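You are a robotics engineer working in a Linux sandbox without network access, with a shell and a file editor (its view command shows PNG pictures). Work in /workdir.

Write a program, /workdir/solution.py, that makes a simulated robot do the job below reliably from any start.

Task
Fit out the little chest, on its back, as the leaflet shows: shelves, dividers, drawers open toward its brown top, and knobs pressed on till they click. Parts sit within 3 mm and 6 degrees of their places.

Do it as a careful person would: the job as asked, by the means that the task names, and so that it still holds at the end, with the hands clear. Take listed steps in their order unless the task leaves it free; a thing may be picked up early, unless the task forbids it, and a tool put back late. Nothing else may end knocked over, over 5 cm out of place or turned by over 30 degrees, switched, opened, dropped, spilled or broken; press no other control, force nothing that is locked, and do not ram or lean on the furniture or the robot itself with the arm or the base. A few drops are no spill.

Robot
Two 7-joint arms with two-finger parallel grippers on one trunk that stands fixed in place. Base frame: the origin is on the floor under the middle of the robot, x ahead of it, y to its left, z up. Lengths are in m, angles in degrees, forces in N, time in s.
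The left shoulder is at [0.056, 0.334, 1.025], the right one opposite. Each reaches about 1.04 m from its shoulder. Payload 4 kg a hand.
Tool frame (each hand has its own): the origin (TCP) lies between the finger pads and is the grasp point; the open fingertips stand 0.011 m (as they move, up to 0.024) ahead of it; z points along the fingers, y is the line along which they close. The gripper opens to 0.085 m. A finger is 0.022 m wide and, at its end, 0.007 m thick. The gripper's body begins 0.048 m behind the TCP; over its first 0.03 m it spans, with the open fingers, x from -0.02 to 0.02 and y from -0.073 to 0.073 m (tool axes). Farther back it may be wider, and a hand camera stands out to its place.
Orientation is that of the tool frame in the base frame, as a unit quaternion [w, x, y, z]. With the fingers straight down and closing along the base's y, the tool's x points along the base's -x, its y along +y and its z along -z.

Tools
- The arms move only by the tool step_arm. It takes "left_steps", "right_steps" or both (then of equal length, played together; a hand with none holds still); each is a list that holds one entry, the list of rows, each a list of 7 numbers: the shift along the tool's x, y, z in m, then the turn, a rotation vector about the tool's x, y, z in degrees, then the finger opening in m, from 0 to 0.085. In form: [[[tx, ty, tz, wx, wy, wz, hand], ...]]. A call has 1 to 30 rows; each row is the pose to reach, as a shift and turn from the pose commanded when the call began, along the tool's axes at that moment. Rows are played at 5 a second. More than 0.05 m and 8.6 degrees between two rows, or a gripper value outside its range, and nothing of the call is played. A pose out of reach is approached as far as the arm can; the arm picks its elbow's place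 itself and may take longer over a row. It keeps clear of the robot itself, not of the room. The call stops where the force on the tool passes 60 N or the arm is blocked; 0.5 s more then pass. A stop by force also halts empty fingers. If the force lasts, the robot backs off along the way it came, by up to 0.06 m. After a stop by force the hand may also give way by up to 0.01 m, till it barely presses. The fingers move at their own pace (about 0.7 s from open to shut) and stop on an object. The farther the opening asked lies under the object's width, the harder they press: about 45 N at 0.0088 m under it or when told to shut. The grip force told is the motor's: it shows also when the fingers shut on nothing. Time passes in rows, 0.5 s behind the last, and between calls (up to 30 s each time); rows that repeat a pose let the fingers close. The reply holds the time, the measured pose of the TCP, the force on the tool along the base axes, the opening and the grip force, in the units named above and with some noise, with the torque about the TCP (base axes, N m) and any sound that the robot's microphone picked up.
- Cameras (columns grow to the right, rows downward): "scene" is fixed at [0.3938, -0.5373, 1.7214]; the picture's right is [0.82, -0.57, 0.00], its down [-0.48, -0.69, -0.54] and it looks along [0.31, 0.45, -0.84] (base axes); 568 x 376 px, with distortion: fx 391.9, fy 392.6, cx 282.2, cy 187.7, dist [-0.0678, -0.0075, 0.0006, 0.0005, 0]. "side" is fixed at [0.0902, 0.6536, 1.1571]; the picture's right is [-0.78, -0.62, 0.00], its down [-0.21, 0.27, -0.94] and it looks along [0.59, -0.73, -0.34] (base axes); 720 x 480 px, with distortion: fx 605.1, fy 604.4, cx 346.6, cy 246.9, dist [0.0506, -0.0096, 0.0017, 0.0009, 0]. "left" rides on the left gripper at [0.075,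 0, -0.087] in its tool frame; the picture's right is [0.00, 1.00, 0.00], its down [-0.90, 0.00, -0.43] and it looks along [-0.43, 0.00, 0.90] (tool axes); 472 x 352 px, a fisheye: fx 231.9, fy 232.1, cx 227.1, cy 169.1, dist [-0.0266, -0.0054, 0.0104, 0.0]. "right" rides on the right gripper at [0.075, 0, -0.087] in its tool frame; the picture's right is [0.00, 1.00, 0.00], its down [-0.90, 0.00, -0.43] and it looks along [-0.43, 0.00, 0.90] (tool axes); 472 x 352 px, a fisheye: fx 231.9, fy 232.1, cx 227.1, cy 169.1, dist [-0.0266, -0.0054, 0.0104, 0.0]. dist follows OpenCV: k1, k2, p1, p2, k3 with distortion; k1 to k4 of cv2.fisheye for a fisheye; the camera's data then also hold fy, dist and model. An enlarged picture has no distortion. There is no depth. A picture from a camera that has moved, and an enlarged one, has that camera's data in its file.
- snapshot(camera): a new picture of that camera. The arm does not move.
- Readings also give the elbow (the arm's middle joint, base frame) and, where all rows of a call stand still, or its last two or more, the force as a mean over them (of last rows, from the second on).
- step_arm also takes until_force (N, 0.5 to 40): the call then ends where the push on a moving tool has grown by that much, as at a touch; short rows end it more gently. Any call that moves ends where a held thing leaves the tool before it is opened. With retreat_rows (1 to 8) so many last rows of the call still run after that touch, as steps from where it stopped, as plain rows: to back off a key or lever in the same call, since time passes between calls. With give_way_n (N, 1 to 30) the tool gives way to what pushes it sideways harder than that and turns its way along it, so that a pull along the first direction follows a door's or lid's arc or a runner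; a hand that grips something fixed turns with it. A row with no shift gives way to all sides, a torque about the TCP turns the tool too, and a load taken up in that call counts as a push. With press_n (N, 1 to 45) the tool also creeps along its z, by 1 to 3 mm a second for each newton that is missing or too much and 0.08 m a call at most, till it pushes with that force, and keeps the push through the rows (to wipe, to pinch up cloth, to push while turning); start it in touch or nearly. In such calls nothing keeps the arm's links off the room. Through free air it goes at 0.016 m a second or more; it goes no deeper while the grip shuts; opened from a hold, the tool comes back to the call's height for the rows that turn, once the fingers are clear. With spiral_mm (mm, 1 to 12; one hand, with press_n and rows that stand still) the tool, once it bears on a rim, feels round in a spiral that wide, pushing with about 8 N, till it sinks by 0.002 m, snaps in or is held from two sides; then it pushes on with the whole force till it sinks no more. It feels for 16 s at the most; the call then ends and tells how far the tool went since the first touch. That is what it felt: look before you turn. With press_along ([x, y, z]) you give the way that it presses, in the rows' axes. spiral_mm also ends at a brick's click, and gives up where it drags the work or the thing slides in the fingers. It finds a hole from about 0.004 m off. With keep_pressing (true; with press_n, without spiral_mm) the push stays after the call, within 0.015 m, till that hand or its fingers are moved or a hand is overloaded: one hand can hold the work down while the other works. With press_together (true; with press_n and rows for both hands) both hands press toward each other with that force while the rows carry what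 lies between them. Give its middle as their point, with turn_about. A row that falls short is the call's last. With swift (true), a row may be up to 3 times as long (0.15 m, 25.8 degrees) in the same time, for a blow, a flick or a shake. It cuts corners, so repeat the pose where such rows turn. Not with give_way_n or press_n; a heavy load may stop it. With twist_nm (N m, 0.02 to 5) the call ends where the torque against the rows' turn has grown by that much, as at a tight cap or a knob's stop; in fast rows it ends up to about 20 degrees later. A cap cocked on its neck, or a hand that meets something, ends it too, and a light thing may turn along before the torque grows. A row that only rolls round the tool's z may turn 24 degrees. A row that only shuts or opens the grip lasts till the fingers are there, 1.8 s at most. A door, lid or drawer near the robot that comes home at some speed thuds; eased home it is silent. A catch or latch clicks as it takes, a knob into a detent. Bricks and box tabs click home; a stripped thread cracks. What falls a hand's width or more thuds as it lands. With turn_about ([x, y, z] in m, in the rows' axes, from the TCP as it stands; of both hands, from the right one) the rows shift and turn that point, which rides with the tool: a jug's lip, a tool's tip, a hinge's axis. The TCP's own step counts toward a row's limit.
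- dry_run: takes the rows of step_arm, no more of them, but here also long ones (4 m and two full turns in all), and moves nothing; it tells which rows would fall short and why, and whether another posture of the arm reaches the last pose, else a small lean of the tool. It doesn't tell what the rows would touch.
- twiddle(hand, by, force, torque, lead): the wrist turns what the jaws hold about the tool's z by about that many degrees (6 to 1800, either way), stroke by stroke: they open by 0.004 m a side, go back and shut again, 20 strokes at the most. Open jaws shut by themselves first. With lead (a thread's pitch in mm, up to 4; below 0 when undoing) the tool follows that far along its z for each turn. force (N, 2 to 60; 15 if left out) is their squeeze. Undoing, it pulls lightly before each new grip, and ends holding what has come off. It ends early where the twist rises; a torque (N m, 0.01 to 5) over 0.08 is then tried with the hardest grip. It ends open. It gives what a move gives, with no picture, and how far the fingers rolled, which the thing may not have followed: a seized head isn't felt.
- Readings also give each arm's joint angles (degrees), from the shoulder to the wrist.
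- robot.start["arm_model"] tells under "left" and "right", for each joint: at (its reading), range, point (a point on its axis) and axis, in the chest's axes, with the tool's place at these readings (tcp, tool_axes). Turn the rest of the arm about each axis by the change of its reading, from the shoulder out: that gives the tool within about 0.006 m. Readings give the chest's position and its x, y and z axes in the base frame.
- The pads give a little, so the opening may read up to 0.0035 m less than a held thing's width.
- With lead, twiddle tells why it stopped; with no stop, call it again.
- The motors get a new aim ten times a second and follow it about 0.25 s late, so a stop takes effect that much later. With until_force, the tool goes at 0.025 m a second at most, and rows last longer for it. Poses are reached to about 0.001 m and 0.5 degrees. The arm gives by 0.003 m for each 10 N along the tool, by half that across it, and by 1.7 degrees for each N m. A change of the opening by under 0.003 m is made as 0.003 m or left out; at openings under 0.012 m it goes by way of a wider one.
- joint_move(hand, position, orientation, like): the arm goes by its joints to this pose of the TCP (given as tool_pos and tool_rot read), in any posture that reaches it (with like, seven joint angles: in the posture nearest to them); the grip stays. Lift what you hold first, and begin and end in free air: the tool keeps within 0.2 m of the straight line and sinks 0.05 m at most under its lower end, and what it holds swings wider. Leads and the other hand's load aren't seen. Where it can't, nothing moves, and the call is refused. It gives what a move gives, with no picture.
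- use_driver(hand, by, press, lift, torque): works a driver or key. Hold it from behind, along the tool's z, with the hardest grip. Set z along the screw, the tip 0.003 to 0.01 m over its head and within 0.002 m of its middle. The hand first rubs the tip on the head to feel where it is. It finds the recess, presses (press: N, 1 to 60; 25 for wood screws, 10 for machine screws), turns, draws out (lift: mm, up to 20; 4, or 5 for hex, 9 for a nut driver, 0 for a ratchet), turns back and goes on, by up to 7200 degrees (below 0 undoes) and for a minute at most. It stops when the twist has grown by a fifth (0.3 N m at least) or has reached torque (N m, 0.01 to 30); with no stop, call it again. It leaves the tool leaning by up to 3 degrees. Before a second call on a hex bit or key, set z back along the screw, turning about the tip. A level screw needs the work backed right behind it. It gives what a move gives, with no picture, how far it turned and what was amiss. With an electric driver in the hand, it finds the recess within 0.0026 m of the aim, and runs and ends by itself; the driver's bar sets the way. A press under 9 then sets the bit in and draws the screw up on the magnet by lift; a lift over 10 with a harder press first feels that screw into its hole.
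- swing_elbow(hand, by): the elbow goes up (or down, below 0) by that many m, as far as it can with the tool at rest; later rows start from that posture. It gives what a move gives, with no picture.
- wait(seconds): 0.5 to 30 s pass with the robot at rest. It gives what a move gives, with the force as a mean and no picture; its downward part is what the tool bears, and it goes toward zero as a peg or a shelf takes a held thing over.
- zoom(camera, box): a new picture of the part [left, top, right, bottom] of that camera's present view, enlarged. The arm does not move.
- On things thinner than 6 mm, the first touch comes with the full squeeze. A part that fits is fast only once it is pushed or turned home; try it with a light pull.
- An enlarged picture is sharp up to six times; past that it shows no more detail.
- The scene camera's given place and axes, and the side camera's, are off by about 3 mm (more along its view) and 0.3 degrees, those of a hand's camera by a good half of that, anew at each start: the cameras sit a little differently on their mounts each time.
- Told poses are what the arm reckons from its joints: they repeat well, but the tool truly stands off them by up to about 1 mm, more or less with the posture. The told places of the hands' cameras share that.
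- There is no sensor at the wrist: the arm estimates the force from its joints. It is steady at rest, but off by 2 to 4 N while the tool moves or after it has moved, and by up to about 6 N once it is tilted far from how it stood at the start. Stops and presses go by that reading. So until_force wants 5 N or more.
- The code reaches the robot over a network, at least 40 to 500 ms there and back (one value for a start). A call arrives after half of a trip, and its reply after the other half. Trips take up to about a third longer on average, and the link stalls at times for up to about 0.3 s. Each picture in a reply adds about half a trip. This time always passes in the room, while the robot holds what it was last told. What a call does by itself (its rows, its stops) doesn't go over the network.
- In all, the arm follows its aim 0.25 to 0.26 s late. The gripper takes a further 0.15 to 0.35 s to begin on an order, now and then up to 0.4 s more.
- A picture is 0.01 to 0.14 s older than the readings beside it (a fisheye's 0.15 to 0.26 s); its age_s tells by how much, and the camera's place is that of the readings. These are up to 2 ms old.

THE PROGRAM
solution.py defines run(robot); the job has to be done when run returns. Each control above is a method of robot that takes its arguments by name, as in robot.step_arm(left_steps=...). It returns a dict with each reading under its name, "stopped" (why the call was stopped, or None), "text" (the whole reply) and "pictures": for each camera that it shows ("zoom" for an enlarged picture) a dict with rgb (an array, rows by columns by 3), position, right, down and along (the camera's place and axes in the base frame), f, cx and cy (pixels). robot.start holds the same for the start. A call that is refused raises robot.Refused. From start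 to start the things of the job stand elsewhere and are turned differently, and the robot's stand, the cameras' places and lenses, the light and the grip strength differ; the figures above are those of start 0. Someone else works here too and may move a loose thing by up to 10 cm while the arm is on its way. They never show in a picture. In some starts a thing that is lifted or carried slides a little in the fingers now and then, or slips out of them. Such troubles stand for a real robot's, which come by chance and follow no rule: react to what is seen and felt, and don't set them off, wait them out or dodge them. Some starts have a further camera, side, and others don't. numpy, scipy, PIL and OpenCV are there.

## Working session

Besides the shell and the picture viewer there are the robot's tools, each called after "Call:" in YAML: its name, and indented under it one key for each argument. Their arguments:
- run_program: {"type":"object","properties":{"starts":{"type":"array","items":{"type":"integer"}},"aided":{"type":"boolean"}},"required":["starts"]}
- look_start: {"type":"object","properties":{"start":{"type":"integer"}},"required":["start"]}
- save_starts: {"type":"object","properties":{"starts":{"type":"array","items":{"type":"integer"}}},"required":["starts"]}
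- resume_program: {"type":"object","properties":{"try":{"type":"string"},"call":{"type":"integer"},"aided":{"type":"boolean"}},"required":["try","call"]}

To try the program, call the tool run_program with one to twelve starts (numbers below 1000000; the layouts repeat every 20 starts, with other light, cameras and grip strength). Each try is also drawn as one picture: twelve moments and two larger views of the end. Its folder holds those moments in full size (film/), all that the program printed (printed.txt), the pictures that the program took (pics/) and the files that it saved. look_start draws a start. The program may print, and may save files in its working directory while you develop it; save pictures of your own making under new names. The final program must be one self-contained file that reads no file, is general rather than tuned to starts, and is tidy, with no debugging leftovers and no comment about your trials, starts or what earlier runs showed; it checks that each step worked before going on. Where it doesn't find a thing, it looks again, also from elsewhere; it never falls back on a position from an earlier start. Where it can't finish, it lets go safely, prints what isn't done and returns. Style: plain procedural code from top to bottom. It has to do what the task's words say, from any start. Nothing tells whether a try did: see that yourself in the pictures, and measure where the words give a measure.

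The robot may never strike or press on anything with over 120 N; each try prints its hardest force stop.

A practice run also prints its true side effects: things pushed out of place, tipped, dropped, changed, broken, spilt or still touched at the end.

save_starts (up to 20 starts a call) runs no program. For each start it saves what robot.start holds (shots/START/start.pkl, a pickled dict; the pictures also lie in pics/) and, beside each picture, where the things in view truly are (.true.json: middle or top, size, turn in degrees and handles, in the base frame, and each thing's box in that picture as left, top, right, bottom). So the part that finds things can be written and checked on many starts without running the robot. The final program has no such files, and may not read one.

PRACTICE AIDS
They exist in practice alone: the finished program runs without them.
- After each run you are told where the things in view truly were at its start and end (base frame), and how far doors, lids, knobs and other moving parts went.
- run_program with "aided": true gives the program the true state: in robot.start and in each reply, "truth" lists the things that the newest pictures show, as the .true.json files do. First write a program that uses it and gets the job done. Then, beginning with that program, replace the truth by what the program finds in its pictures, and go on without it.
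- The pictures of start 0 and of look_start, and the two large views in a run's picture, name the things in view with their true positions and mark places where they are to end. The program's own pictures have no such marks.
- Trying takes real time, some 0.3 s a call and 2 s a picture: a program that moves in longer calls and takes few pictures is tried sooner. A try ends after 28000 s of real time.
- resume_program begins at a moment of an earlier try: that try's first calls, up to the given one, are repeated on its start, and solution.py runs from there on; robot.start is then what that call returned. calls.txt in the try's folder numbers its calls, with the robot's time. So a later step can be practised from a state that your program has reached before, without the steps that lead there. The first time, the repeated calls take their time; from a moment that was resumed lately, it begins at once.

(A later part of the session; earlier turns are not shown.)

```bash
cd /workdir && sed -n 350,520p src/a_head.py; echo ------; sed -n 1,190p src/b_vision.py
```

```text
            S.aim[hand] = tool(hand)
            return False
        if touching:
            S.aim[hand] = aim
        else:
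            S.aim[hand] = between(aim, tool(hand), 0.35 if distance < 0.0016 and angle < 0.8 else 1.0)
            if distance > 0.01 or angle > 5:
                return False
    return True


def move(hand, goal, opening=None, step=0.04, rest=0, **options):
    """Move the tool in a straight line and stay there for some rows."""
    return play(hand, straight(S.aim[hand], goal, step) + [goal] * rest, opening, **options)


def grip(hand, opening, touching=True):
    """Set the fingers' opening and tell the width that they reached."""
    play(hand, [S.aim[hand]], opening, touching)
    return S.reading[hand + "_grip_width"]


def route(hand, goal, opening):
    """Poses over the tool and over the goal, just high enough for the swing between them to clear everything."""
    start, load = S.aim[hand], S.load[hand]
    points = hand_points(opening)
    if load:
        points = np.concatenate([points, carry(load.hold, skin([(np.eye(4), load.part.half)], 0.02))])
    boxes = obstacles() + (ground_boxes() if S.chest is not None else [])
    best = -np.inf, None
    for height in min(start[2, 3], goal[2, 3]) + np.arange(0, 0.22, 0.015):
        ends = within_reach(hand, np.array([raised(pose, max(height - pose[2, 3], 0)) for pose in (start, goal)]))
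        room = gap(carry(swept(hand, *ends), points), boxes).min()
        if room > best[0] + 0.002:
            best = room, ends
        if room > 0.02:
            break
    return best[1]


def swing(hand, goal):
    """Go to a pose by the joints, with the elbow up; False if the arm didn't get there."""
    x, y, z, w = Rotation.from_matrix(goal[:3, :3]).as_quat()
    like = posture(hand, goal).angles * ((-1, 1, 1, 1, 1, 1, 1) if hand == "left" else (1, 1, -1, 1, -1, 1, -1))
    try:
        stopped = heed(S.robot.joint_move(hand=hand, position=(goal[:3, 3] - S.arm_error[hand]).tolist(), orientation=[w, x, y, z], like=like.tolist()))
    except S.robot.Refused:
        log("REFUSED", sys.exc_info()[1])  #DBG
        return play(hand, along(swept(hand, S.aim[hand], goal)))
    log_move(hand, goal, 0, False, {"joint": 1})  #DBG
    S.aim[hand] = tool(hand) if stopped else goal
    return not stopped


def cross(hand, goal, opening, rest=1):
    """Take the tool up, across and down to a pose; False if it didn't get there."""
    start = S.aim[hand]
    first, last = route(hand, goal, max(opening, S.opening[hand]))
    if (first[2, 3] > start[2, 3] or opening != S.opening[hand]) and not play(hand, straight(start, first), opening):
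        return False
    return swing(hand, last) and move(hand, goal, rest=rest)


def other(hand):
    return HANDS[hand == "left"]


def side_of(hand):
    return 1 if hand == "left" else -1


def rest_pose(hand):
    """Where a hand is out of the other's way all over the bench."""
    return frame((0.33, side_of(hand) * 0.4, 0.97), about(Z, side_of(hand) * -60) @ DOWN)


def watch_pose(hand):
    """Where a hand's camera sees, between its open fingers, what the other hand does at the chest."""
    place = S.chest[:3, 3] + (-0.17, side_of(hand) * 0.31, 0.18)
    sight = unit(S.chest[:3, 3] + 0.03 * Z - place)
    y = unit(np.cross(Z, sight))
    z = about(y, 40) @ sight
    return frame(place, np.c_[np.cross(y, z), y, z])


def stand_by(hand, station):
    if apart(S.aim[hand], station)[0] > 0.02:
        cross(hand, station, FULL_OPEN, 0)


def make_room(hand, goal):
    """Send the other arm to its own side if it is near the way."""
    side = -side_of(hand)
    own, theirs = (side * np.r_[poses[:, 1, 3], poses[:, 1, 3] - WRIST * poses[:, 1, 2]]
                   for poses in (np.array([S.aim[hand], goal]), S.aim[other(hand)][None]))
    if theirs.min() - own.max() < 0.23:
        near = S.chest is not None and own.max() < side * S.chest[1, 3] + 0.08
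        stand_by(other(hand), (watch_pose if near else rest_pose)(other(hand)))


def travel(hand, goal, opening=None):
    """Take the tool to a pose in free air, with the other arm out of the way; False if it didn't get there."""
    make_room(hand, goal)
    for _ in range(2):
        if cross(hand, goal, S.opening[hand] if opening is None else opening):
            return True
        if S.load[hand] and not holding(hand):
            break
    return False


def holding(hand):
    """Whether the fingers still have their load between them."""
    return S.load[hand] is not None and S.reading[hand + "_grip_width"] > 0.002


def wake(robot):
    S.robot, S.reading = robot, robot.start
    S.arm_error = {hand: np.zeros(3) for hand in HANDS}
    S.aim = {hand: tool(hand) for hand in HANDS}
    S.opening = {hand: FULL_OPEN for hand in HANDS}
    S.load = {hand: None for hand in HANDS}
    trunk = np.array(robot.start["chest position"])
    S.shoulder = {hand: trunk + robot.start["arm_model"][hand]["point"][1] for hand in HANDS}
    S.lens = {hand: robot.start["pictures"][hand] for hand in HANDS}
    S.mount = {hand: inverse(tool(hand)) @ told_camera(S.lens[hand]) for hand in HANDS}
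    S.mount_error = {hand: np.eye(4) for hand in HANDS}
    S.gain = {hand: np.ones(3) for hand in HANDS}
    S.chest, S.bench, S.parts, S.racks, S.clicked, S.rounds = None, None, [], {}, False, 0


# ---------------------------------------------------------------- taking pictures

def told_camera(picture):
    u, _, v = np.linalg.svd(np.array([picture["right"], picture["down"], picture["along"]]).T)
    return frame(picture["position"], u @ v)


def picture(hand, points):
    """An enlarged picture from a hand's camera that takes in the points."""
    lens = S.lens[hand]
    local = carry(inverse(tool(hand) @ S.mount[hand]), np.asarray(points))
    radius = np.maximum(np.hypot(local[:, 0], local[:, 1]), 1e-9)
    pixels = local[:, :2] * (lens["f"] * np.arctan2(radius, local[:, 2]) / radius)[:, None] + (lens["cx"], lens["cy"])
    rows, columns = lens["rgb"].shape[:2]
    limit = 0.72 * lens["f"]
    least, most = (max(lens["cx"] - limit, 0), 0), (min(lens["cx"] + limit, columns - 1), min(lens["cy"] + 0.62 * lens["f"], rows - 1))
    low = np.clip(pixels.min(0), least, np.subtract(most, 60))
    high = np.clip(pixels.max(0), low + 60, most)
    shot = S.robot.zoom(camera=hand, box=[int(v) for v in (*low, *high)])["pictures"]["zoom"]
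    view = SimpleNamespace(hand=hand, rgb=np.asarray(shot["rgb"]), told=told_camera(shot), f=shot["f"],
                           centre=np.array([shot["cx"], shot["cy"]]), opening=S.reading[hand + "_grip_width"],
                           fix=np.eye(4), maps={})
    view.known_edges, view.known_faces = np.zeros((2, *view.rgb.shape[:2]), np.float32)
    log_view(view)  #DBG
    return view


def ball(centre, radius):
    return np.asarray(centre) + radius * unit(grid(*[(-1.0, 0.0, 1.0)] * 3))


def lookout(hands, point, distance, toward, roll):
    """A hand and its pose from which the camera sees the point from about one of the directions given."""
    angles = grid(np.arange(0, 360, 15), np.arange(-40, 61, 10), (-30, -15, 0, 15, 30))
    R = about(Z, angles[:, 0]) @ DOWN @ about(X, angles[:, 2]) @ about(Y, angles[:, 1])
    boxes = obstacles() + (ground_boxes() if S.chest is not None else [])
    best = None
    for hand in hands:
        sight = R @ S.mount[hand][:3, :3] @ unit(np.array([0, -0.25, 1]))
        poses = frame(point - distance * sight - R @ S.mount[hand][:3, 3], R)
------


# ---------------------------------------------------------------- how things look

# Middle hue, spread of hue, least and most saturation.
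HUES = {"red": (2, 11, 0.3, 1), "yellow": (50, 11, 0.6, 1), "green": (126, 22, 0.26, 1), "blue": (222, 18, 0.17, 1),
        "purple": (271, 22, 0.17, 1), "pink": (333, 17, 0.14, 1), "wood": (33, 16, 0.24, 0.68)}
CREAM, BEVEL = np.array([1.04, 1.0, 0.915]), 0.0005


def line(start, end, first, second, radius=0.0, crease=True):
    """Samples of an edge between faces with the normals given: point, direction, normals, rounding, whether it is a crease."""
    start, end = np.array(start, float), np.array(end, float)
    length = np.linalg.norm(end - start)
    share = np.linspace(0.0012 / length, 1 - 0.0012 / length, max(int(length / 0.0022), 2))[:, None]
    return [np.r_[point, (end - start) / length, first, second, radius, crease] for point in start + share * (end - start)]


def box_edges(low, high):
    edges, middle, half = [], (low + high) / 2, (high - low) / 2
    for k in range(3):
        along, a, b = np.roll(np.eye(3), -k, 0)
        for first, second in ((a, b), (a, -b), (-a, b), (-a, -b)):
            edges += line(middle + (first + second - along) * half, middle + (first + second + along) * half, first, second, BEVEL)
    return edges


def drum_edges(radius, low, high, ends, bevel=0.0002):
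    """The outline of an upright cylinder, with the rims of the ends named."""
    edges = []
    for R in about(Z, np.arange(0, 360, 90)):
        corner = R @ (X + Y) * radius
        edges += line(corner + low * Z, corner + high * Z, R @ X, R @ Y, radius, False)
    for R in about(Z, np.linspace(0, 360, int(12 + 3000 * radius), endpoint=False)):
        edges += [np.r_[R @ X * radius + (high if end > 0 else low) * Z, R @ Y, R @ X, end * Z, bevel, True] for end in ends]
    return edges


def box_faces(low, high, colour, spacing=0.007, weight=1.0):
    """Samples of a box's faces: point, normal and area, with the colour's name."""
    low, high = np.array(low, float), np.array(high, float)
    counts = np.ceil((high - low) / spacing).astype(int)
    middles = [a + (b - a) * (np.arange(n) + 0.5) / n for a, b, n in zip(low, high, counts)]
    faces = []
    for k in range(3):
        for side, level in ((-1, low[k]), (1, high[k])):
            points = grid(*[[level] if i == k else middles[i] for i in range(3)])
            area = np.prod(np.delete(high - low, k)) / len(points) * weight
            faces += [(np.r_[point, side * np.eye(3)[k], area], colour) for point in points]
    return faces


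def shape(edges, faces, boxes):
    """A thing's looks, with the samples shuffled so that any part of them is spread all over it."""
    order = np.random.default_rng(0).permutation
    edges, faces = order(np.array(edges)), [faces[i] for i in order(len(faces))]
    patches = np.array([face for face, _ in faces])
    names, colours = np.unique([colour for _, colour in faces], return_inverse=True)
    return SimpleNamespace(edge=edges[:, :3], along=edges[:, 3:6], first=edges[:, 6:9], second=edges[:, 9:12],
                           radius=edges[:, 12:13], crease=edges[:, 13] > 0, face=patches[:, :3], normal=patches[:, 3:6],
                           area=patches[:, 6] / patches[:, 6].sum(), names=names, colour=colours, boxes=boxes)


def chest_shape():
    edges, faces = [], []
    rows = [-INNER[0]] + [x + side * GROOVE for x, _ in sorted(SHELF_PLACES) for side in (-1, 1)] + [INNER[0]]
    edges += line((-OUTER[0], -OUTER[1], 0), (-OUTER[0], OUTER[1], 0), Z, -X)
    for side in (-1, 1):
        edges += line((side * INNER[0], -INNER[1], 0), (side * INNER[0], INNER[1], 0), Z, -side * X)
        edges += line((-OUTER[0], side * OUTER[1], 0), (OUTER[0], side * OUTER[1], 0), Z, side * Y)
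        for k, (a, b) in enumerate(zip(rows, rows[1:])):
            y = side * (GROOVE_END if k % 2 else INNER[1])
            edges += line((a, y, 0), (b, y, 0), Z, -side * Y)
        for k, x in enumerate(rows[1:-1]):
            edges += line((x, side * INNER[1], 0), (x, side * GROOVE_END, 0), Z, -X if k % 2 else X)
        for x, y in DIVIDER_PLACES:
            edges += line((x - 0.021, y + side * GROOVE, -DEPTH), (x + 0.021, y + side * GROOVE, -DEPTH), Z, -side * Y)
        faces += box_faces((side * 0.076 - 0.004, -0.09, -0.01), (side * 0.076 + 0.004, 0.09, 0), "white", 0.01)
        faces += box_faces((-0.07, side * 0.0865 - 0.004, -0.01), (0.07, side * 0.0865 + 0.004, 0), "white", 0.01)
    faces += box_faces((0.083, -0.095, -0.01), (0.087, 0.095, 0.002), "wood", 0.01, 4)
    return shape(edges, [face for face in faces if face[0][5] > 0], [])


def board_shape(half, racked):
    """A board; one in its rack is sunk in it, lit on top and shaded on its sides."""
    low = racked * RACK * Z - half
    faces = box_faces(low, half, "shaded" if racked else "wood", 0.008)
    if racked:
        faces = [face for face in faces if face[0][5] == 0] + [face for face in box_faces(low, half, "lit", 0.003, 5) if face[0][5] > 0]
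    return shape(box_edges(low, half), faces, [(np.eye(4), half)])


def rack_shape(half, slots):
    """A rack, by the rims of its slots and its outer edges."""
    edges = box_edges(-half, half)
    for T, size in slots:
        for along, out in ((X, Y), (X, -Y), (Y, X), (Y, -X)):
            edges += line(T[:3, 3] + (out + Z - along) * size, T[:3, 3] + (out + Z + along) * size, Z, -out)
    return shape(edges, box_faces(-half, half, "wood", 0.05), [])


def drawer_shape(half, colour):
    w, d, h = half
    joint = h - PLATE
    edges = box_edges(-half, half) + drum_edges(PEG_RADIUS, h, h + PEG_HEIGHT, (1,), 0.0012)
    for side in (-1, 1):
        edges += line((-w, side * d, joint), (w, side * d, joint), side * Y, side * Y)
        edges += line((side * w, -d, joint), (side * w, d, joint), side * X, side * X)
        edges += line((side * (w - WALL), d, WALL - h), (side * (w - WALL), d, joint), Y, Y)
    edges += line((WALL - w, d, WALL - h), (w - WALL, d, WALL - h), Y, Y)
    faces = [face for face in box_faces((-w, -d, joint), half, colour, 0.006, 2.5) if face[0][5] >= 0]
    faces += [face for face in box_faces(-half, (w, d, joint), "wood", 0.01) if face[0][5] <= 0]
    return shape(edges, faces, [(np.eye(4), half)])


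def knob_shape():
    top = KNOB[2] / 2
    neck = top - HEAD_HEIGHT
    edges = drum_edges(HEAD_RADIUS, neck, top - DOME, (-1, 1)) + drum_edges(STEM_RADIUS, -top, neck, (-1,))
    edges += [np.r_[R @ X * PEG_RADIUS - top * Z, R @ Y, -Z, -Z, 0, True] for R in about(Z, np.arange(0, 360, 24))]
    outline = np.array([(0.0045, -top), (0.0067, -top), (0.0067, neck), (0.0084, neck), (0.0084, top - DOME), (0.0055, top - 0.001), (0, top)])
    faces = []
    for R, (start, end) in product(about(Z, np.arange(0, 360, 30)), zip(outline, outline[1:])):
        for radius, height in start + np.outer((0.2, 0.8), end - start):
            out, up = unit(end - start)[::-1] * (1, -1)
            faces.append((np.r_[R @ (radius, 0, height), R @ (out, 0, up), radius * np.linalg.norm(end - start)], "white"))
    boxes = [box((-0.96 * radius, -0.26 * radius, low), (0.96 * radius, 0.26 * radius, high), frame(R=R))
             for radius, low, high in ((HEAD_RADIUS, neck, top - DOME), (STEM_RADIUS, -top, neck), (0.006, 0, top - 0.001))
             for R in about(Z, np.arange(0, 180, 30))]
    return shape(edges, faces, boxes)


# ---------------------------------------------------------------- reading pictures

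def camera(view):
    return view.fix @ shifted(view.told, S.arm_error[view.hand]) @ S.mount_error[view.hand]


def hand_boxes(view):
    return hand_at(view.fix @ shifted(view.told, S.arm_error[view.hand]) @ inverse(S.mount[view.hand]), view.opening)


def covered(view, boxes, height, grow=0.0):
    """1 for the pixels that meet one of the boxes on their way down to that height, 0 for the others."""
    rows, columns = view.rgb.shape[:2]
    pixels, T = grid(np.arange(2, rows, 4), np.arange(2, columns, 4))[:, ::-1], camera(view)
    rays = np.c_[(pixels - view.centre) / view.f, np.ones(len(pixels))] @ T[:3, :3].T
    ends = T[:3, 3] + rays * ((T[2, 3] - height) / np.maximum(-rays[:, 2], 0.05))[:, None]
    return cv2.resize(np.float32(hidden(T[:3, 3], ends, boxes, grow)).reshape(-1, len(range(2, columns, 4))), (columns, rows))


def unhidden(view):
    """1 for the pixels that the hand and the room's things leave free, 0 for the others."""
    if "free" not in view.maps:
        room = [] if S.bench is None else room_boxes()
        view.maps["free"] = 1 - np.maximum(covered(view, hand_boxes(view), 0, 0.001), covered(view, room, NOMINAL_RIM))
    return view.maps["free"]


def discount(view, boxes, lines, distance):
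    """Have a picture's edges not count at points on known lines, and its plain colours count little on known boxes."""
    T = camera(view)
    row, column, inside = pixel_index(view, carry(inverse(T), lines[~hidden(T[:3, 3], lines, boxes, -0.001)]))
    view.known_edges[row[inside], column[inside]] = 1
    view.known_edges = cv2.dilate(view.known_edges, np.ones((2 * round(0.001 * view.f / distance) + 1,) * 2))
    view.known_faces, view.maps = covered(view, boxes, 0), {}


def balance(view):
    """Take the colour cast of a hand's camera from a picture of the cream chest on its green mat."""
    pixels = shades(view).reshape(-1, 3)
    pixels = pixels[(pixels.max(1) < 250) & (pixels.max(1) > 60) & (pixels.min(1) > 0.7 * pixels.max(1))]
    if len(pixels) > 1000:
        tints = pixels / pixels[:, 1:2]
        cream = np.median(tints[np.argsort(-tints.sum(1))[len(tints) // 25:len(tints) // 5]], 0)
        gain = np.clip(CREAM / cream, 0.88, 1.12)
        S.gain[view.hand] = gain / gain.min()


def paint(view, colour):
    """1 for the pixels of a colour, -1 for others, 0 where glare or the hand hides it."""
    if colour not in view.maps:
        rgb = np.float32(np.minimum(shades(view) * S.gain[view.hand] / 255, 1))
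        hue, saturation, value = cv2.split(cv2.cvtColor(rgb, cv2.COLOR_RGB2HSV))
        greenish = (rgb[..., 1] - (rgb[..., 0] + rgb[..., 2]) / 2) / (value + 0.01)
        white = (saturation < 0.21) & (greenish < 0.042) & (value > 0.3)
        if colour == "white":
            found = np.where(white, 1, -1)
        elif colour in ("lit", "shaded"):
            wood = np.float32(paint(view, "wood") > 0)
```

```bash
cd /workdir && W=330 python3 lg.py 013_start64 013_start74 013_start63 013_start79 013_start67 013_start70 013_start75 013_start77 2>&1 | head -150; ls runs/013_start71; grep -n "stock" runs/013_start71/log.txt
```

```text
== 013_start64 done 4 t 1290.5 cpu 530.1
    i div@91:lw6t8,8 DROP7 LOST@103 H0.1@114A H0.015@123A div@123:lw42t2,82>< REFUSED it found no way there; nothing moved@132 . in .
    i div@170:lw6t16,16 DROP0 LOST@182 H0.1@193- H0.2@202 i-None@205 H0.1@214- i div@217:lw6t16,16 . in .
    i-None@257 H0.1@270- H0.2@283 i-None@286 H0.1@299- i-None@314 H0.1@325- H0.2@340 i-None@343 H0.1@356- H0.13@379- H0.13@416- i-None@433 H0.1@444- H0.2@457 i-None@460 H0.1@473- H0.13@498- i div@513:None SHOVE divider None@513 i div@516:None SHOVE divider None@516 i div@519:None SHOVE divider None@519 i div@522:None SHOVE divider 
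== 013_start74 done 10 t 1434.2 cpu 371.4
    no-knob i she@38:lw6t0,0 . in
    i div@146:lw6t8,8 DROP24 LOST@158 H0.1@171A H0.015@182- H0.2@195- H0.1@204A H0.015@215- i div@230:rw42t43,45>> i div@247:lw6t55,35>> take0.19 i-None@255 H0.1@264A H0.015@275A div@275:lw6t6,65>< . in .
    i yel@356:lw42t0,0 lean-4.8/1.0 take0.03 i i i yel@376:lw48t0,0 . in
    i pur@512:rw6t25,25>> DROP5 <524:'heard: thud'> LOST@525 H0.1@536 i pur@539:None SHOVE purple [-0.045  0.     0.   ]@539 s i pur@552:None SHOVE purple [-0.045  0.     0.   ]@552 s i pur@563:None SHOVE purple [-0.045  0.     0.   ]@563 s i pur@574:None SHOVE purple [-0.045  0.     0.   ]@574 s i pur@585:None SHOVE purple [-0.045
== 013_start63 done 16 t 1590.2 cpu 400.2
    i she@40:lw6t0,0 <slip> LOST@50 H0.1@61A H0.015@70A she@70:lw50t45,90>< chestl0.44 chestl0.48 H0.015@89A she@89:lw50t9,90>< . in
    i blu@321:rw42t0,0 lean9.1/1.0 <slip> LOST@346 H0.1@357 i blu@360:rw42t0,0 . in
    i gre@389:rw42t0,0 DROP14 <405:'heard: thud'> LOST@406 H0.1@417 i gre@420:rw42t0,0 . in
    i kno@504:rw18t8,8 DROP24 <516:'heard: thud'> LOST@516 H0.1@527- H0.2@538- H0.1@547- i kno@550:rw18t0,0 . snap
    i kno@577:lw18t0,0 take0.54 . snap
    i kno@600:lw18t8,8 take0.54 DROP7 LOST@612 H0.1@623 i kno@626:rw18t25,65>> hold@641 0.83 (1.68 -0.82 -3.14 | -0.02 -0.53 0.00) i kno@651:lw18t8,8 hold@665 0.59 (2.29 -0.43 -2.03 | -0.00 0.96 -0.00) . s hold@671 0.77 (-0.24 -0.22 4.70 | 0.06 -38.32 0.02) .... seat@690(0.14 -1.06 1.94 | 0.04 0.04 -0.00) snap
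    i kno@703:lw18t0,0 take0.56 . snap
    i kno@726:rw18t45,45>> take0.58 hold@740 0.79 (-3.92 1.63 2.11 | -0.24 -2.71 0.01) i kno@748:rw18t0,0 . snap
    H0.13@795- H0.13@834-
== 013_start79 done 5 t 855.4 cpu 308.5
    i div@94:rw6t8,8 DROP24 LOST@108 H0.1@119A H0.015@128A
    i div@135:lw6t16,16 DROP0 <148:'heard: thud'> LOST@149 H0.1@160 i div@163:lw6t16,16 . in .
    i div@191:lw6t25,25 DROP24 LOST@203 H0.1@216A H0.015@227A
    i red@234:rw42t25,25 DROP0 <248:'heard: thud, thud'> LOST@249 chestr0.37 H0.1@260- H0.2@269- H0.1@278- H0.13@301- H0.13@336-
== 013_start67 done 17 t 1303.8 cpu 279.9
    i she@64:lw6t12,8 DROP11 LOST@76 H0.1@87A H0.015@96A she@96:lw6t30,8 . in
    i red@205:rw48t35,35 hold@224 0.81 (-0.35 2.86 -0.47 | -0.24 0.08 0.00) . in
    i gre@317:rw42t18,25>> i gre@341:lw42t0,0 . in
    i pin@372:lw42t8,8 DROP24 LOST@389 H0.1@400A H0.015@409A
    i kno@491:lw18t0,0 DROP20 LOST@503 H0.1@514A H0.015@525A kno@525:lw18t1,0 . snap
    i kno@573:lw18t8,8 DROP24 LOST@585 H0.1@598A chestl0.17 chestl0.28 chestl0.17 H0.015@607A seat@611(-0.55 0.19 1.84 | 0.02 -0.05 0.00) snap
== 013_start70 done 17 t 1686.3 cpu 340.4
    i she@64:lw6t0,0 hold@77 0.86 (-0.34 0.23 -3.35 | 0.88 -0.41 -0.09) . in
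    i red@176:rw48t16,16>> i red@201:lw48t65,25>> i red@221:lw48t0,0 . in
    i yel@250:lw42t0,0 hold@269 0.74 (0.81 -0.23 -8.22 | -0.00 -0.28 0.11) . in
    i gre@313:rw42t8,8 DROP24 LOST@330 H0.1@345A H0.015@354A gre@354:lw76t18,25>> i gre@373:lw76t65,25>> <slip> LOST@382 H0.1@393A H0.015@402A gre@402:lw76t64,35>> REFUSED it found no way there; nothing moved@410 i gre@422:lw42t0,0 best@425:0.5 lean6.9/1.0 best@436:0.5 lean6.8/1.0 best@447:0.5 lean6.8/1.0 . in
    i pin@484:rw42t0,0 lean0.9/1.0 .................... i pin@539:rw42t0,0 lean9.1/1.0 <slip> LOST@564 H0.1@575 i pin@578:rw42t0,0 hold@594 0.78 (0.10 1.46 -4.35 | 0.41 -0.10 0.01) . in
    i pur@607:rw42t20,25>> i pur@628:rw42t0,0 hold@641 0.83 (-2.84 0.95 -4.25 | -0.04 -0.19 -0.16) . in
    i kno@654:rw18t0,0 ... snap
    i kno@679:rw18t0,0 DROP0 LOST@691 H0.1@702 i kno@705:rw18t0,0 hold@718 0.43 (-0.42 1.24 -0.39 | 0.01 0.93 0.00) s i kno@729:lw18t0,0 take0.59 .. snap
    i kno@756:lw18t0,0 .. snap
    i kno@780:lw18t0,0 .. snap
    i kno@826:rw18t8,8 hold@842 0.69 (1.79 -1.64 0.15 | 0.03 1.69 0.01) . snap
== 013_start75 done 17 t 1484.8 cpu 301.7
    i she@38:lw6t0,0 DROP2 LOST@50 H0.1@61A H0.015@70A she@70:lw50t11,90>< . in
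    i div@196:lw6t16,16 DROP15 LOST@208 H0.1@221A H0.015@230A div@230:lw6t8,45>> i div@250:rw6t8,8 . in .
    i red@282:rw42t8,8>> i red@302:rw48t8,8 . in
    i blu@369:rw42t0,0 DROP14 LOST@384 H0.1@397 i blu@400:rw60t8,8>> i blu@420:rw42t55,35>> i blu@440:rw42t0,0 . in
    i pin@502:rw42t0,0 take0.12 i-None@513 H0.1@522 i pin@525:rw42t0,0 . in
    i kno@603:rw18t0,0 ..... snap
    i kno@655:lw18t8,8 take0.59 . snap
== 013_start77 done 17 t 1200.6 cpu 294.5
    i she@64:lw6t16,16 hold@78 0.83 (2.70 -0.76 -0.24 | -0.25 -0.35 -0.08) . in
    i div@91:rw6t8,8 hold@108 0.80 (-0.59 1.42 -4.68 | -0.14 0.21 -0.07) . in .
    i div@153:lw6t16,16 DROP1 LOST@165 H0.1@176A H0.015@185A div@185:lw6t15,16 . in .
    i yel@246:rw42t0,0 lean-4.9/1.0 DROP24 LOST@266 H0.1@281A chestr0.47 chestr0.48 H0.015@292A
    i blu@299:rw42t0,0 lean9.2/1.0 take0.18 i i blu@324:rw42t0,0 . in
    i pin@387:rw42t0,0 DROP24 LOST@402 H0.1@413A H0.015@422A
    i kno@476:rw18t0,0 hold@489 0.70 (1.69 -0.24 -0.61 | -0.02 1.65 0.00) .. snap
    i kno@502:lw18t0,0 DROP24 LOST@514 H0.1@527A H0.015@538A seat@542(-0.53 -0.24 2.37 | 0.05 0.03 -0.00) snap
    i kno@556:lw18t0,0 .... snap
    i kno@585:lw18t8,8 DROP24 LOST@597 H0.1@610A H0.015@619A seat@623(-0.03 0.30 1.68 | -0.19 0.28 -0.01) snap
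calls.txt
film
film.png
log.txt
pics
printed.txt
solution.py
views.pkl
39:[ 35   85.8 c130.9] stock shelf [815.1 295.  794.4] [-0.4 -0.1 90.1]
40:[ 35   85.8 c130.9] stock shelf [764.9 294.9 795. ] [-0.1 -0.  90. ]
41:[ 35   85.8 c130.9] stock divider [690.6 285.4 796.3] [0.  0.  0.1]
42:[ 35   85.8 c130.9] stock divider [690.  240.3 796.4] [-0.1  0.  -0.1]
43:[ 35   85.8 c130.9] stock divider [690.4 195.2 796.4] [-0.1 -0.   0. ]
44:[ 35   85.8 c130.9] stock red [ 623.  -388.5  794.9] [ -0.5 -18.5 103. ]
45:[ 35   85.8 c130.9] stock yellow [538.5 194.  798.7] [ 0.1  0.  49.7]
46:[ 35   85.8 c130.9] stock blue [ 715.6 -120.   799.1] [-0.2  0.  -0.3]
47:[ 35   85.8 c130.9] stock green [ 594.5 -266.1  798.5] [   0.1   -0.1 -113.5]
48:[ 35   85.8 c130.9] stock pink [ 719.3 -207.2  799. ] [  0.2   0.  100.6]
49:[ 35   85.8 c130.9] stock purple [ 856.9 -142.   799.2] [  2.3  -5.6 155.9]
50:[ 35   85.8 c130.9] stock knob [644.6 208.3 777.9] [0. 0. 0.]
51:[ 35   85.8 c130.9] stock knob [621.5 298.4 778. ] [-0. -0.  0.]
52:[ 35   85.8 c130.9] stock knob [ 791.5 -318.9  777.8] [0. 0. 0.]
53:[ 35   85.8 c130.9] stock knob [ 839.6 -302.9  778. ] [0. 0. 0.]
54:[ 35   85.8 c130.9] stock knob [720.6 343.1 778.3] [-0. -0.  0.]
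55:[ 35   85.8 c130.9] stock knob None
```

```bash
cd /workdir && cat mark.py rows.py dev.py | head -120; sed -n 520,560p src/a_head.py; tail -30 runs/013_start71/log.txt | cut -c1-200; grep -n "chest" runs/013_start71/log.txt | head -3 | cut -c1-200
```

```text
from dev import *
import os
m=lib(); run=sys.argv[1]; p=np.array(eval(sys.argv[2])); V=restore(m,run); ims=[]
for i in map(int,sys.argv[3:]):
    v=V[i]; r,c,ins=m.pixel_index(v,m.carry(m.inverse(m.camera(v)),p[None]))
    im=v.rgb[:,:,::-1].copy(); cv2.circle(im,(int(c[0]),int(r[0])),22,(0,0,255),1); cv2.putText(im,str(i),(5,20),0,.7,(0,0,255),2); ims.append(im)
mont(ims,'v/a.png',int(os.environ.get('C',3)))
from dev import *
ims=[]
for a in sys.argv[1:]:
    run,idx=a.split(':')
    files=sorted(glob.glob(f'/workdir/runs/{run}/pics/*zoom.png'),key=lambda f:int(f.split('/')[-1].split('_')[0]))
    for i in map(int,idx.split(',')):
        im=cv2.imread(files[i]); cv2.putText(im,run[-2:]+' '+str(i),(5,20),0,.7,(0,0,255),2); ims.append(im)
mont(ims,'v/a.png',int(__import__('os').environ.get('C',3)))
import sys, glob, pickle, json, time
import numpy as np, cv2
from types import SimpleNamespace
from truth import truth
from room import cen
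from mont import mont
def lib(files=None):
    files=files or sorted(f for f in glob.glob('/workdir/src/[a-y]_*.py'))
    g={}
    import types
    m=types.ModuleType('sol')
    for f in files: exec(compile(open(f).read(),f,'exec'),m.__dict__)
    exec(compile(open('/workdir/src/z_debug.py').read(),'z_debug','exec'),m.__dict__)
    return m
def load_run(m,run):
    d=pickle.load(open(f'/workdir/runs/{run}/views.pkl','rb'))
    files=sorted(glob.glob(f'/workdir/runs/{run}/pics/*zoom.png'),key=lambda f:int(f.split('/')[-1].split('_')[0]))
    V=[]
    for v,f in zip(d['views'],files):
        v=SimpleNamespace(**v); v.rgb=cv2.imread(f)[:,:,::-1].copy(); v.maps={}; v.fix=np.eye(4); v.file=f; v.known_edges,v.known_faces=np.zeros((2,*v.rgb.shape[:2]),np.float32); V.append(v)
    S=m.S; S.mount=d['mount']; S.shoulder=d['shoulder']
    S.mount_error={h:np.eye(4) for h in m.HANDS}; S.arm_error={h:np.zeros(3) for h in m.HANDS}
    S.gain={h:np.ones(3) for h in m.HANDS}
    S.load={h:None for h in m.HANDS}; S.parts=[]; S.racks={}; S.rounds=0; S.clicked=False; S.chest=S.bench=None
    return V,d
def draw(m,v,items,scale=2,blockers=[]):
    im=cv2.resize(v.rgb[:,:,::-1],None,fx=scale,fy=scale,interpolation=cv2.INTER_CUBIC)
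    for looks,pose in items:
        f=m.edges_seen(looks,pose,v,0.0006,blockers)
        for p,o,w,px in zip(f.pixels,f.offset,f.weight,f.pixel):
            good=w*np.exp(-(o/np.hypot(.0005,px))**2)>0.4
            c=((p+.5)*scale-.5)*16
            cv2.circle(im,(int(c[0]),int(c[1])),14,(255,255,0) if good else (0,0,255),-1,cv2.LINE_AA,4)
    return im
def calib(m,V,s,idx=(2,4,6,8)):
    S=m.S; S.chest_looks=m.chest_shape(); S.chest=m.frame(cen(s)+[0,0,.8305])
    sup=m.calibrate([V[i] for i in idx]); S.bench=m.level(S.chest); return sup
def restore(m,run):
    V,d=load_run(m,run); S=m.S
    S.mount_error,S.arm_error,S.chest,S.bench=d['mount_error'],d['arm_error'],d['chest'],d['bench']
    S.chest_looks=m.chest_shape(); S.seats=m.leaflet(); S.parts=[m.new_part(x.name) for x in S.seats]
    m.LOG.append(sys.stdout)
    for i in (3,7): m.balance(V[i])
    return V
def at_view(m,v):
    S=m.S; S.racks={}
    for name,c,yaw in (('shelf',(.110,.245,0),90),('divider',(.010,.19,0),0)):
        B=[p for p in S.parts if p.name==name]
        for b in B: b.slot=v.racks[name] if isinstance(v.racks,dict) and name in v.racks else m.frame(S.chest[:3,3]+c,m.about(m.Z,yaw))
        S.racks[name]=m.new_rack(B)
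    for p,(n,pose,placed,handled) in zip(S.parts,v.parts):
        p.pose,p.placed=pose,placed
        if p.kind=='board': p.racked=not handled; p.looks=m.board_shape(p.half,not handled)
    for s in S.seats:
        s.part=next((p for p in S.parts if p.placed and p.name==s.name and m.apart(p.pose,s.pose)[0]<.01),None)
    S.load={h:l and SimpleNamespace(part=S.parts[l[0]],hold=l[1],width=l[2]) for h,l in v.load.items()}
    S.reading={'time':0}
    for h in m.HANDS:
        q=m.Rotation.from_matrix(v.tools[h][:3,:3]).as_quat()
        S.reading.update({h+'_tool_pos':v.tools[h][:3,3]-S.arm_error[h],h+'_tool_rot':[q[3],*q[:3]],h+'_grip_width':v.widths[h]})
    S.aim={h:v.tools[h] for h in m.HANDS}
def show(run,idx,cols=3,scale=1.3,out='v/a.png'):
    files=sorted(glob.glob(f'/workdir/runs/{run}/pics/*zoom.png'),key=lambda f:int(f.split('/')[-1].split('_')[0]))
    ims=[]
    for i in idx:
        im=cv2.resize(cv2.imread(files[i]),None,fx=scale,fy=scale,interpolation=cv2.INTER_CUBIC); cv2.putText(im,str(i),(5,20),0,.7,(0,0,255),2); ims.append(im)
    mont(ims,out,cols)
if __name__=='__main__':
    show(sys.argv[1],list(map(int,sys.argv[2:])))
        poses = frame(point - distance * sight - R @ S.mount[hand][:3, 3], R)
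        wrist = posture(hand, poses).roll
        effort = np.maximum(np.abs(wrist - posture(hand, S.aim[hand]).roll) / 200, apart(poses, S.aim[hand])[0])
        askew = np.degrees(np.arccos(np.clip(-sight @ unit(np.atleast_2d(toward)).T, -1, 1))).min(1)
        cost = 0.3 * strain(hand, poses) + 1.5 * effort + (askew / 14) ** 2
        if roll is not None:
            cost += ((wrist - roll) / 25) ** 2
        order = np.argsort(cost)[:120]
        eyes = (poses[order] @ S.mount[hand])[:, :3, 3]
        walls = [b for b in boxes if gap(point[None], [b]) > 0.025]
        cost = cost[order] + 4 * np.array([hidden(eye, point, walls) for eye in eyes])
        cost[gap(carry(poses[order], hand_points(FULL_OPEN)), boxes) < 0.025] = np.inf
        if np.isfinite(cost.min()) and (best is None or cost.min() < best[0]):
            best = cost.min(), hand, poses[order[cost.argmin()]]
    return best and best[1:]


def look(hands, point, radius, distance, toward=Z, roll=None):
    """Go and take a picture of the point's surroundings; None if no hand can."""
    for scale in (1.0, 1.3, 1.7):
        found = lookout([hand for hand in hands if not S.load[hand]], point, distance * scale, toward, roll)
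        if found:
            travel(*found, FULL_OPEN)
            return picture(found[0], ball(point, radius))
    return None
[844 1620.2 c358.9]    edge points 7483 1157
[844 1620.2 c366.4] hunt 0.130 [0.6801, 0.0498, 0.8008] False v204 knob None [(0.25, 0.07), (0.24, -0.45), (0.26, -0.49), (0.4, 0.07), (0.42, 0.08), (0.3, 0.08)]
[845 1631.7 c366.5]    . l n0 [0.627 0.239 1.002] err [-0.2 -0.2  0.2] 0.1 F [1.7, 0.7, 0.2] M [-0.12, 0.26, 0.05] w85.2 q [1, 76, 25, 65, -42] ey0.25  {'joint': 1} 
[846 1632.8 c366.5]    . l n2 [0.627 0.239 1.002] err [-0.2 -0.4  0.3] 0.1 F [1.6, 0.5, 0.3] M [-0.11, 0.26, 0.06] w85.2 q [1, 76, 25, 65, -42] ey0.25   
[847 1632.8 c366.5]    . view 207 left f244
[848 1635.7 c366.7]    . l n0 [0.637 0.329 1.019] err [ 0.1 -0.1  0.2] 0.2 F [0.9, 0.0, -1.3] M [-0.09, 0.0, -0.23] w85.2 q [1, 77, -5, 60, -70] ey0.34  {'joint': 1} 
[849 1636.8 c366.7]    . l n2 [0.636 0.329 1.018] err [ 0.  -0.2 -0.1] 0.3 F [0.9, 0.1, -1.0] M [-0.12, 0.0, -0.25] w85.2 q [1, 77, -5, 60, -70] ey0.34   
[850 1636.8 c366.7]    . view 208 left f239
[851 1641.2 c366.8]    . r n0 [ 0.652 -0.185  1.049] err [-0.1  0.3 -0.3] 0.4 F [1.1, -0.4, 0.0] M [0.03, -0.1, -0.2] w85.2 q [0, 58, 25, 79, -41] ey-0.23  {'joint': 1} 
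[852 1642.2 c366.8]    . r n2 [ 0.652 -0.185  1.05 ] err [-0.2 -0.1  0.2] 0.3 F [1.1, -0.4, 0.1] M [0.01, -0.1, -0.16] w85.2 q [0, 58, 25, 79, -41] ey-0.23   
[853 1642.2 c366.8]    . view 209 right f216
[854 1645.1 c366.9]    . r n0 [ 0.656 -0.302  1.066] err [-0.3 -0.3 -0.2] 0.3 F [0.7, 0.4, 0.7] M [-0.12, -0.01, -0.08] w85.2 q [1, 66, -4, 70, -74] ey-0.33  {'joint': 1} 
[855 1646.2 c366.9]    . r n2 [ 0.656 -0.301  1.066] err [-0.6  0.1  0.3] 0.1 F [0.6, 0.0, 0.8] M [0.09, -0.13, -0.23] w85.2 q [0, 65, -4, 70, -74] ey-0.33   
[856 1646.2 c366.9]    . view 210 right f208
[857 1655.1 c373.8]    . l n0 [0.665 0.285 1.022] err [ 0.2 -0.3  0. ] 0.2 F [-1.1, 0.6, 0.4] M [-0.06, -0.14, -0.05] w85.2 q [0, 57, 8, 78, -54] ey0.30  {'joint': 1} 
[858 1656.1 c373.8]    . l n2 [0.665 0.285 1.022] err [ 0.1 -0.2  0.1] 0.3 F [-1.2, 0.5, 0.5] M [-0.07, -0.16, -0.06] w85.2 q [0, 57, 8, 78, -54] ey0.30   
[859 1656.1 c373.9]    . view 211 left f218
[860 1659.7 c374.0]    . l n0 [0.575 0.287 0.991] err [ 0.1 -0.   0.3] 0.2 F [1.1, 0.4, -0.7] M [-0.23, 0.17, -0.06] w85.2 q [-1, 107, 26, 32, -47] ey0.31  {'joint': 1} 
[861 1660.7 c374.0]    . l n2 [0.576 0.287 0.99 ] err [ 0.3 -0.   0.1] 0.2 F [1.3, 0.3, -0.7] M [-0.24, 0.21, -0.05] w85.2 q [-1, 107, 26, 32, -47] ey0.31   
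[862 1660.7 c374.0]    . view 212 left f229
[863 1663.3 c374.1]    . r n0 [ 0.694 -0.245  1.071] err [-0.3  0.3 -0.3] 0.2 F [0.0, 0.1, 1.3] M [0.02, -0.04, -0.14] w85.2 q [0, 34, 8, 94, -55] ey-0.28  {'joint': 1} 
[864 1664.4 c374.1]    . r n2 [ 0.694 -0.245  1.072] err [-0.2  0.1  0.1] 0.3 F [0.0, -0.2, 1.1] M [0.14, -0.09, -0.13] w85.2 q [0, 34, 8, 94, -55] ey-0.28   
[865 1664.4 c374.1]    . view 213 right f194
[866 1668.3 c374.2]    . r n0 [ 0.589 -0.243  1.037] err [-0.  -0.2  0.1] 0.2 F [2.0, -0.6, 0.1] M [0.05, 0.05, -0.23] w85.2 q [-1, 98, 24, 43, -48] ey-0.30  {'joint': 1} 
[867 1669.4 c374.2]    . r n2 [ 0.589 -0.243  1.037] err [ 0.2 -0.2 -0.2] 0.2 F [1.9, -0.6, 0.2] M [0.05, 0.05, -0.23] w85.2 q [-1, 98, 24, 43, -48] ey-0.30   
[868 1669.4 c374.2]    . view 214 right f200
[869 1680.1 c380.9]    . l n0 [0.33 0.4  0.97] err [-0.1 -0.3 -0. ] 0.3 F [-0.4, 0.7, -0.8] M [-0.06, -0.15, -0.07] w85.2 q [8, 120, 0, 58, -104] ey0.34  {'joint': 1} 
[870 1681.0 c380.9]    . l n1 [0.33 0.4  0.97] err [ 0.3 -0.2 -0. ] 0.3 F [-0.3, 0.7, -0.9] M [-0.06, -0.13, -0.08] w85.2 q [8, 120, 0, 58, -104] ey0.34   
[871 1684.7 c380.9]    . r n0 [ 0.33 -0.4   0.97] err [-0.3  0.1 -0.4] 0.3 F [1.2, -0.8, 1.6] M [0.22, 0.03, -0.31] w85.2 q [6, 120, 0, 58, -105] ey-0.34  {'joint': 1} 
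[872 1685.5 c380.9]    . r n1 [ 0.33 -0.4   0.97] err [-0.  -0.  -0.3] 0.2 F [1.2, -0.7, 1.6] M [0.21, 0.03, -0.32] w85.2 q [6, 120, 0, 58, -105] ey-0.34   
36:[ 35   85.8 c  2.4] chest [680.1  49.8 830.8] [ 0.  -0.  -0.1] arm [-0.38 -0.35  0.16] ['(-1.42 -0.22 -2.86 | 0.15 0.00 0.00)', '(-0.42 -0.40 -0.29 | 0.23 0.16 0.13)']
74:[ 50  146.0 c132.5]    chest left backing 0.91 (-0.25 0.57 -1.09 | -0.00 0.01 0.00)
76:[ 51  146.0 c132.6]    chest right backing 0.96 (-0.54 -0.31 0.53 | 0.01 -0.03 0.03)
```

View /workdir/runs/013_start71/film.png

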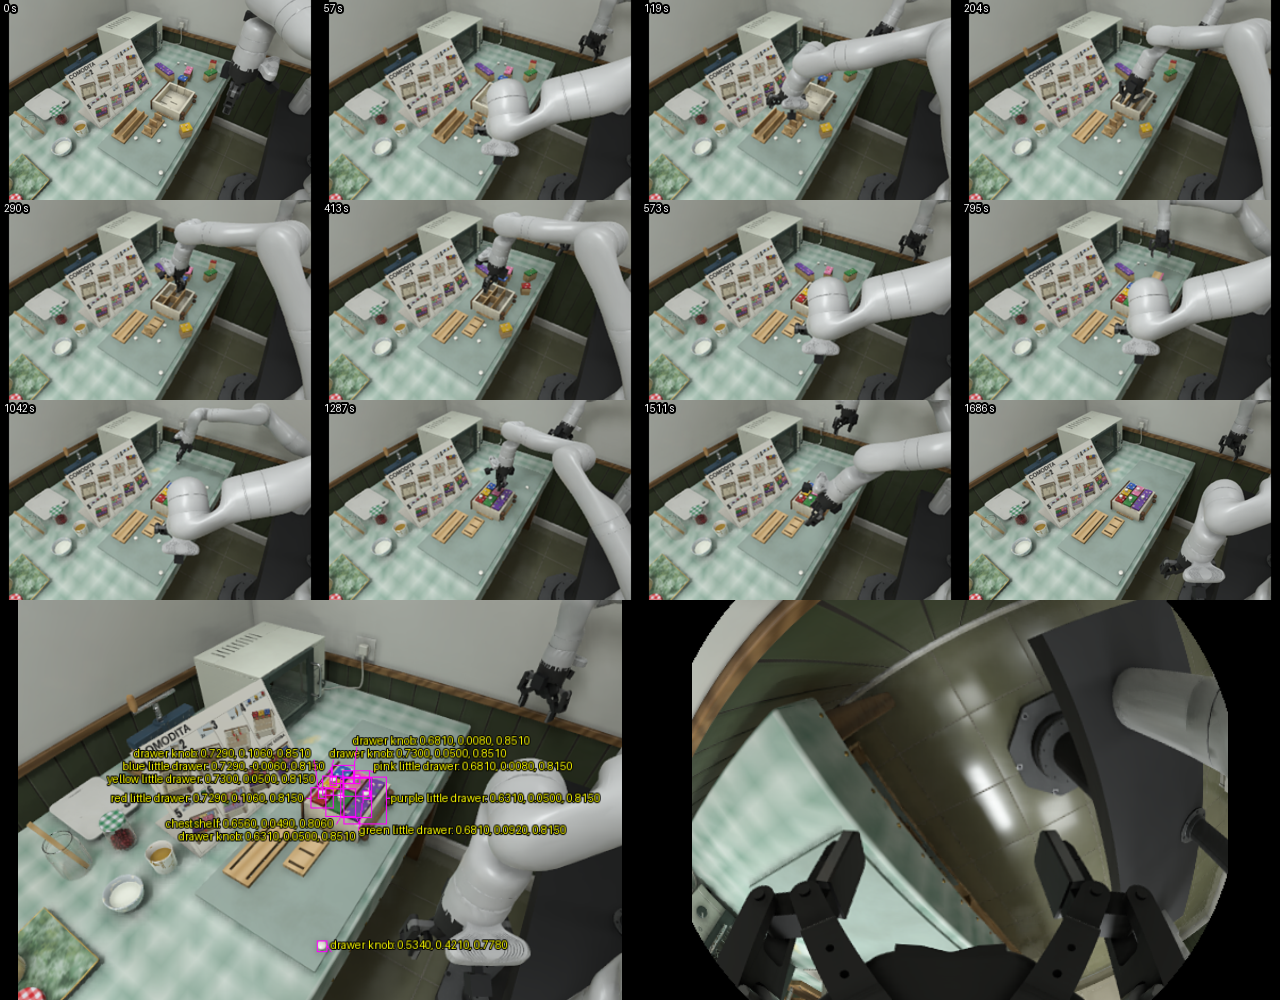

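```bash
cd /workdir && C=4 python3 mark.py 013_start71 "(0.534,0.421,0.778)" 0 2 4 199 200 207 208 211 212 | tail -3; grep -n "view" runs/013_start71/log.txt | head -14 | cut -c1-80;  grep -n "view" runs/013_start71/log.txt | tail -32 | cut -c1-80
```

```text
5:[  5   20.9 c  0.1]    . view 0 left f250
8:[  8   35.7 c  0.7]    . view 1 left f338
11:[ 11   39.3 c  0.8]    . view 2 left f230
14:[ 14   48.0 c  0.8]    . view 3 left f326
17:[ 17   51.9 c  0.9]    . view 4 left f242
20:[ 20   58.1 c  0.9]    . view 5 left f851
23:[ 23   64.1 c  0.9]    . view 6 right f348
26:[ 26   70.3 c  1.0]    . view 7 right f215
29:[ 29   75.3 c  1.0]    . view 8 right f326
32:[ 32   79.4 c  1.1]    . view 9 right f216
35:[ 35   85.8 c  1.1]    . view 10 right f852
58:[ 38  120.4 c131.0]    . view 11 left f429
64:[ 42  136.4 c132.3]    . view 12 left f332
73:[ 50  146.0 c132.5]    . view 13 left f304
1142:[757 1435.9 c321.1]    . view 183 right f1103
1150:[763 1457.4 c324.0]    . view 184 left f1040
1163:[774 1480.3 c324.2]    . view 185 left f568
1165:[775 1480.3 c324.2]    . view 186 right f982
1174:[780 1489.7 c324.5]    . view 187 left f399
1176:[781 1489.7 c324.5]    . view 188 right f969
1186:[787 1500.7 c324.8]    . view 189 left f229
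1189:[790 1506.2 c324.9]    . view 190 left f230
1192:[793 1511.9 c325.0]    . view 191 right f202
1195:[796 1516.7 c325.2]    . view 192 right f200
1198:[799 1528.5 c332.9]    . view 193 left f381
1202:[802 1533.0 c333.1]    . view 194 left f395
1208:[807 1542.2 c333.4]    . view 195 right f382
1218:[812 1560.2 c342.6]    . view 196 left f245
1221:[815 1564.1 c342.7]    . view 197 left f239
1224:[818 1569.1 c342.8]    . view 198 right f217
1227:[821 1573.0 c342.9]    . view 199 right f208
1230:[824 1582.8 c349.7]    . view 200 left f218
1233:[827 1587.4 c349.8]    . view 201 left f229
1236:[830 1591.1 c349.9]    . view 202 right f194
1239:[833 1596.2 c350.1]    . view 203 right f200
1242:[836 1607.6 c356.9]    . view 204 left f378
1246:[839 1611.6 c357.1]    . view 205 left f385
1252:[844 1620.2 c357.4]    . view 206 left f387
1260:[847 1632.8 c366.5]    . view 207 left f244
1263:[850 1636.8 c366.7]    . view 208 left f239
1266:[853 1642.2 c366.8]    . view 209 right f216
1269:[856 1646.2 c366.9]    . view 210 right f208
1272:[859 1656.1 c373.9]    . view 211 left f218
1275:[862 1660.7 c374.0]    . view 212 left f229
1278:[865 1664.4 c374.1]    . view 213 right f194
1281:[868 1669.4 c374.2]    . view 214 right f200
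```

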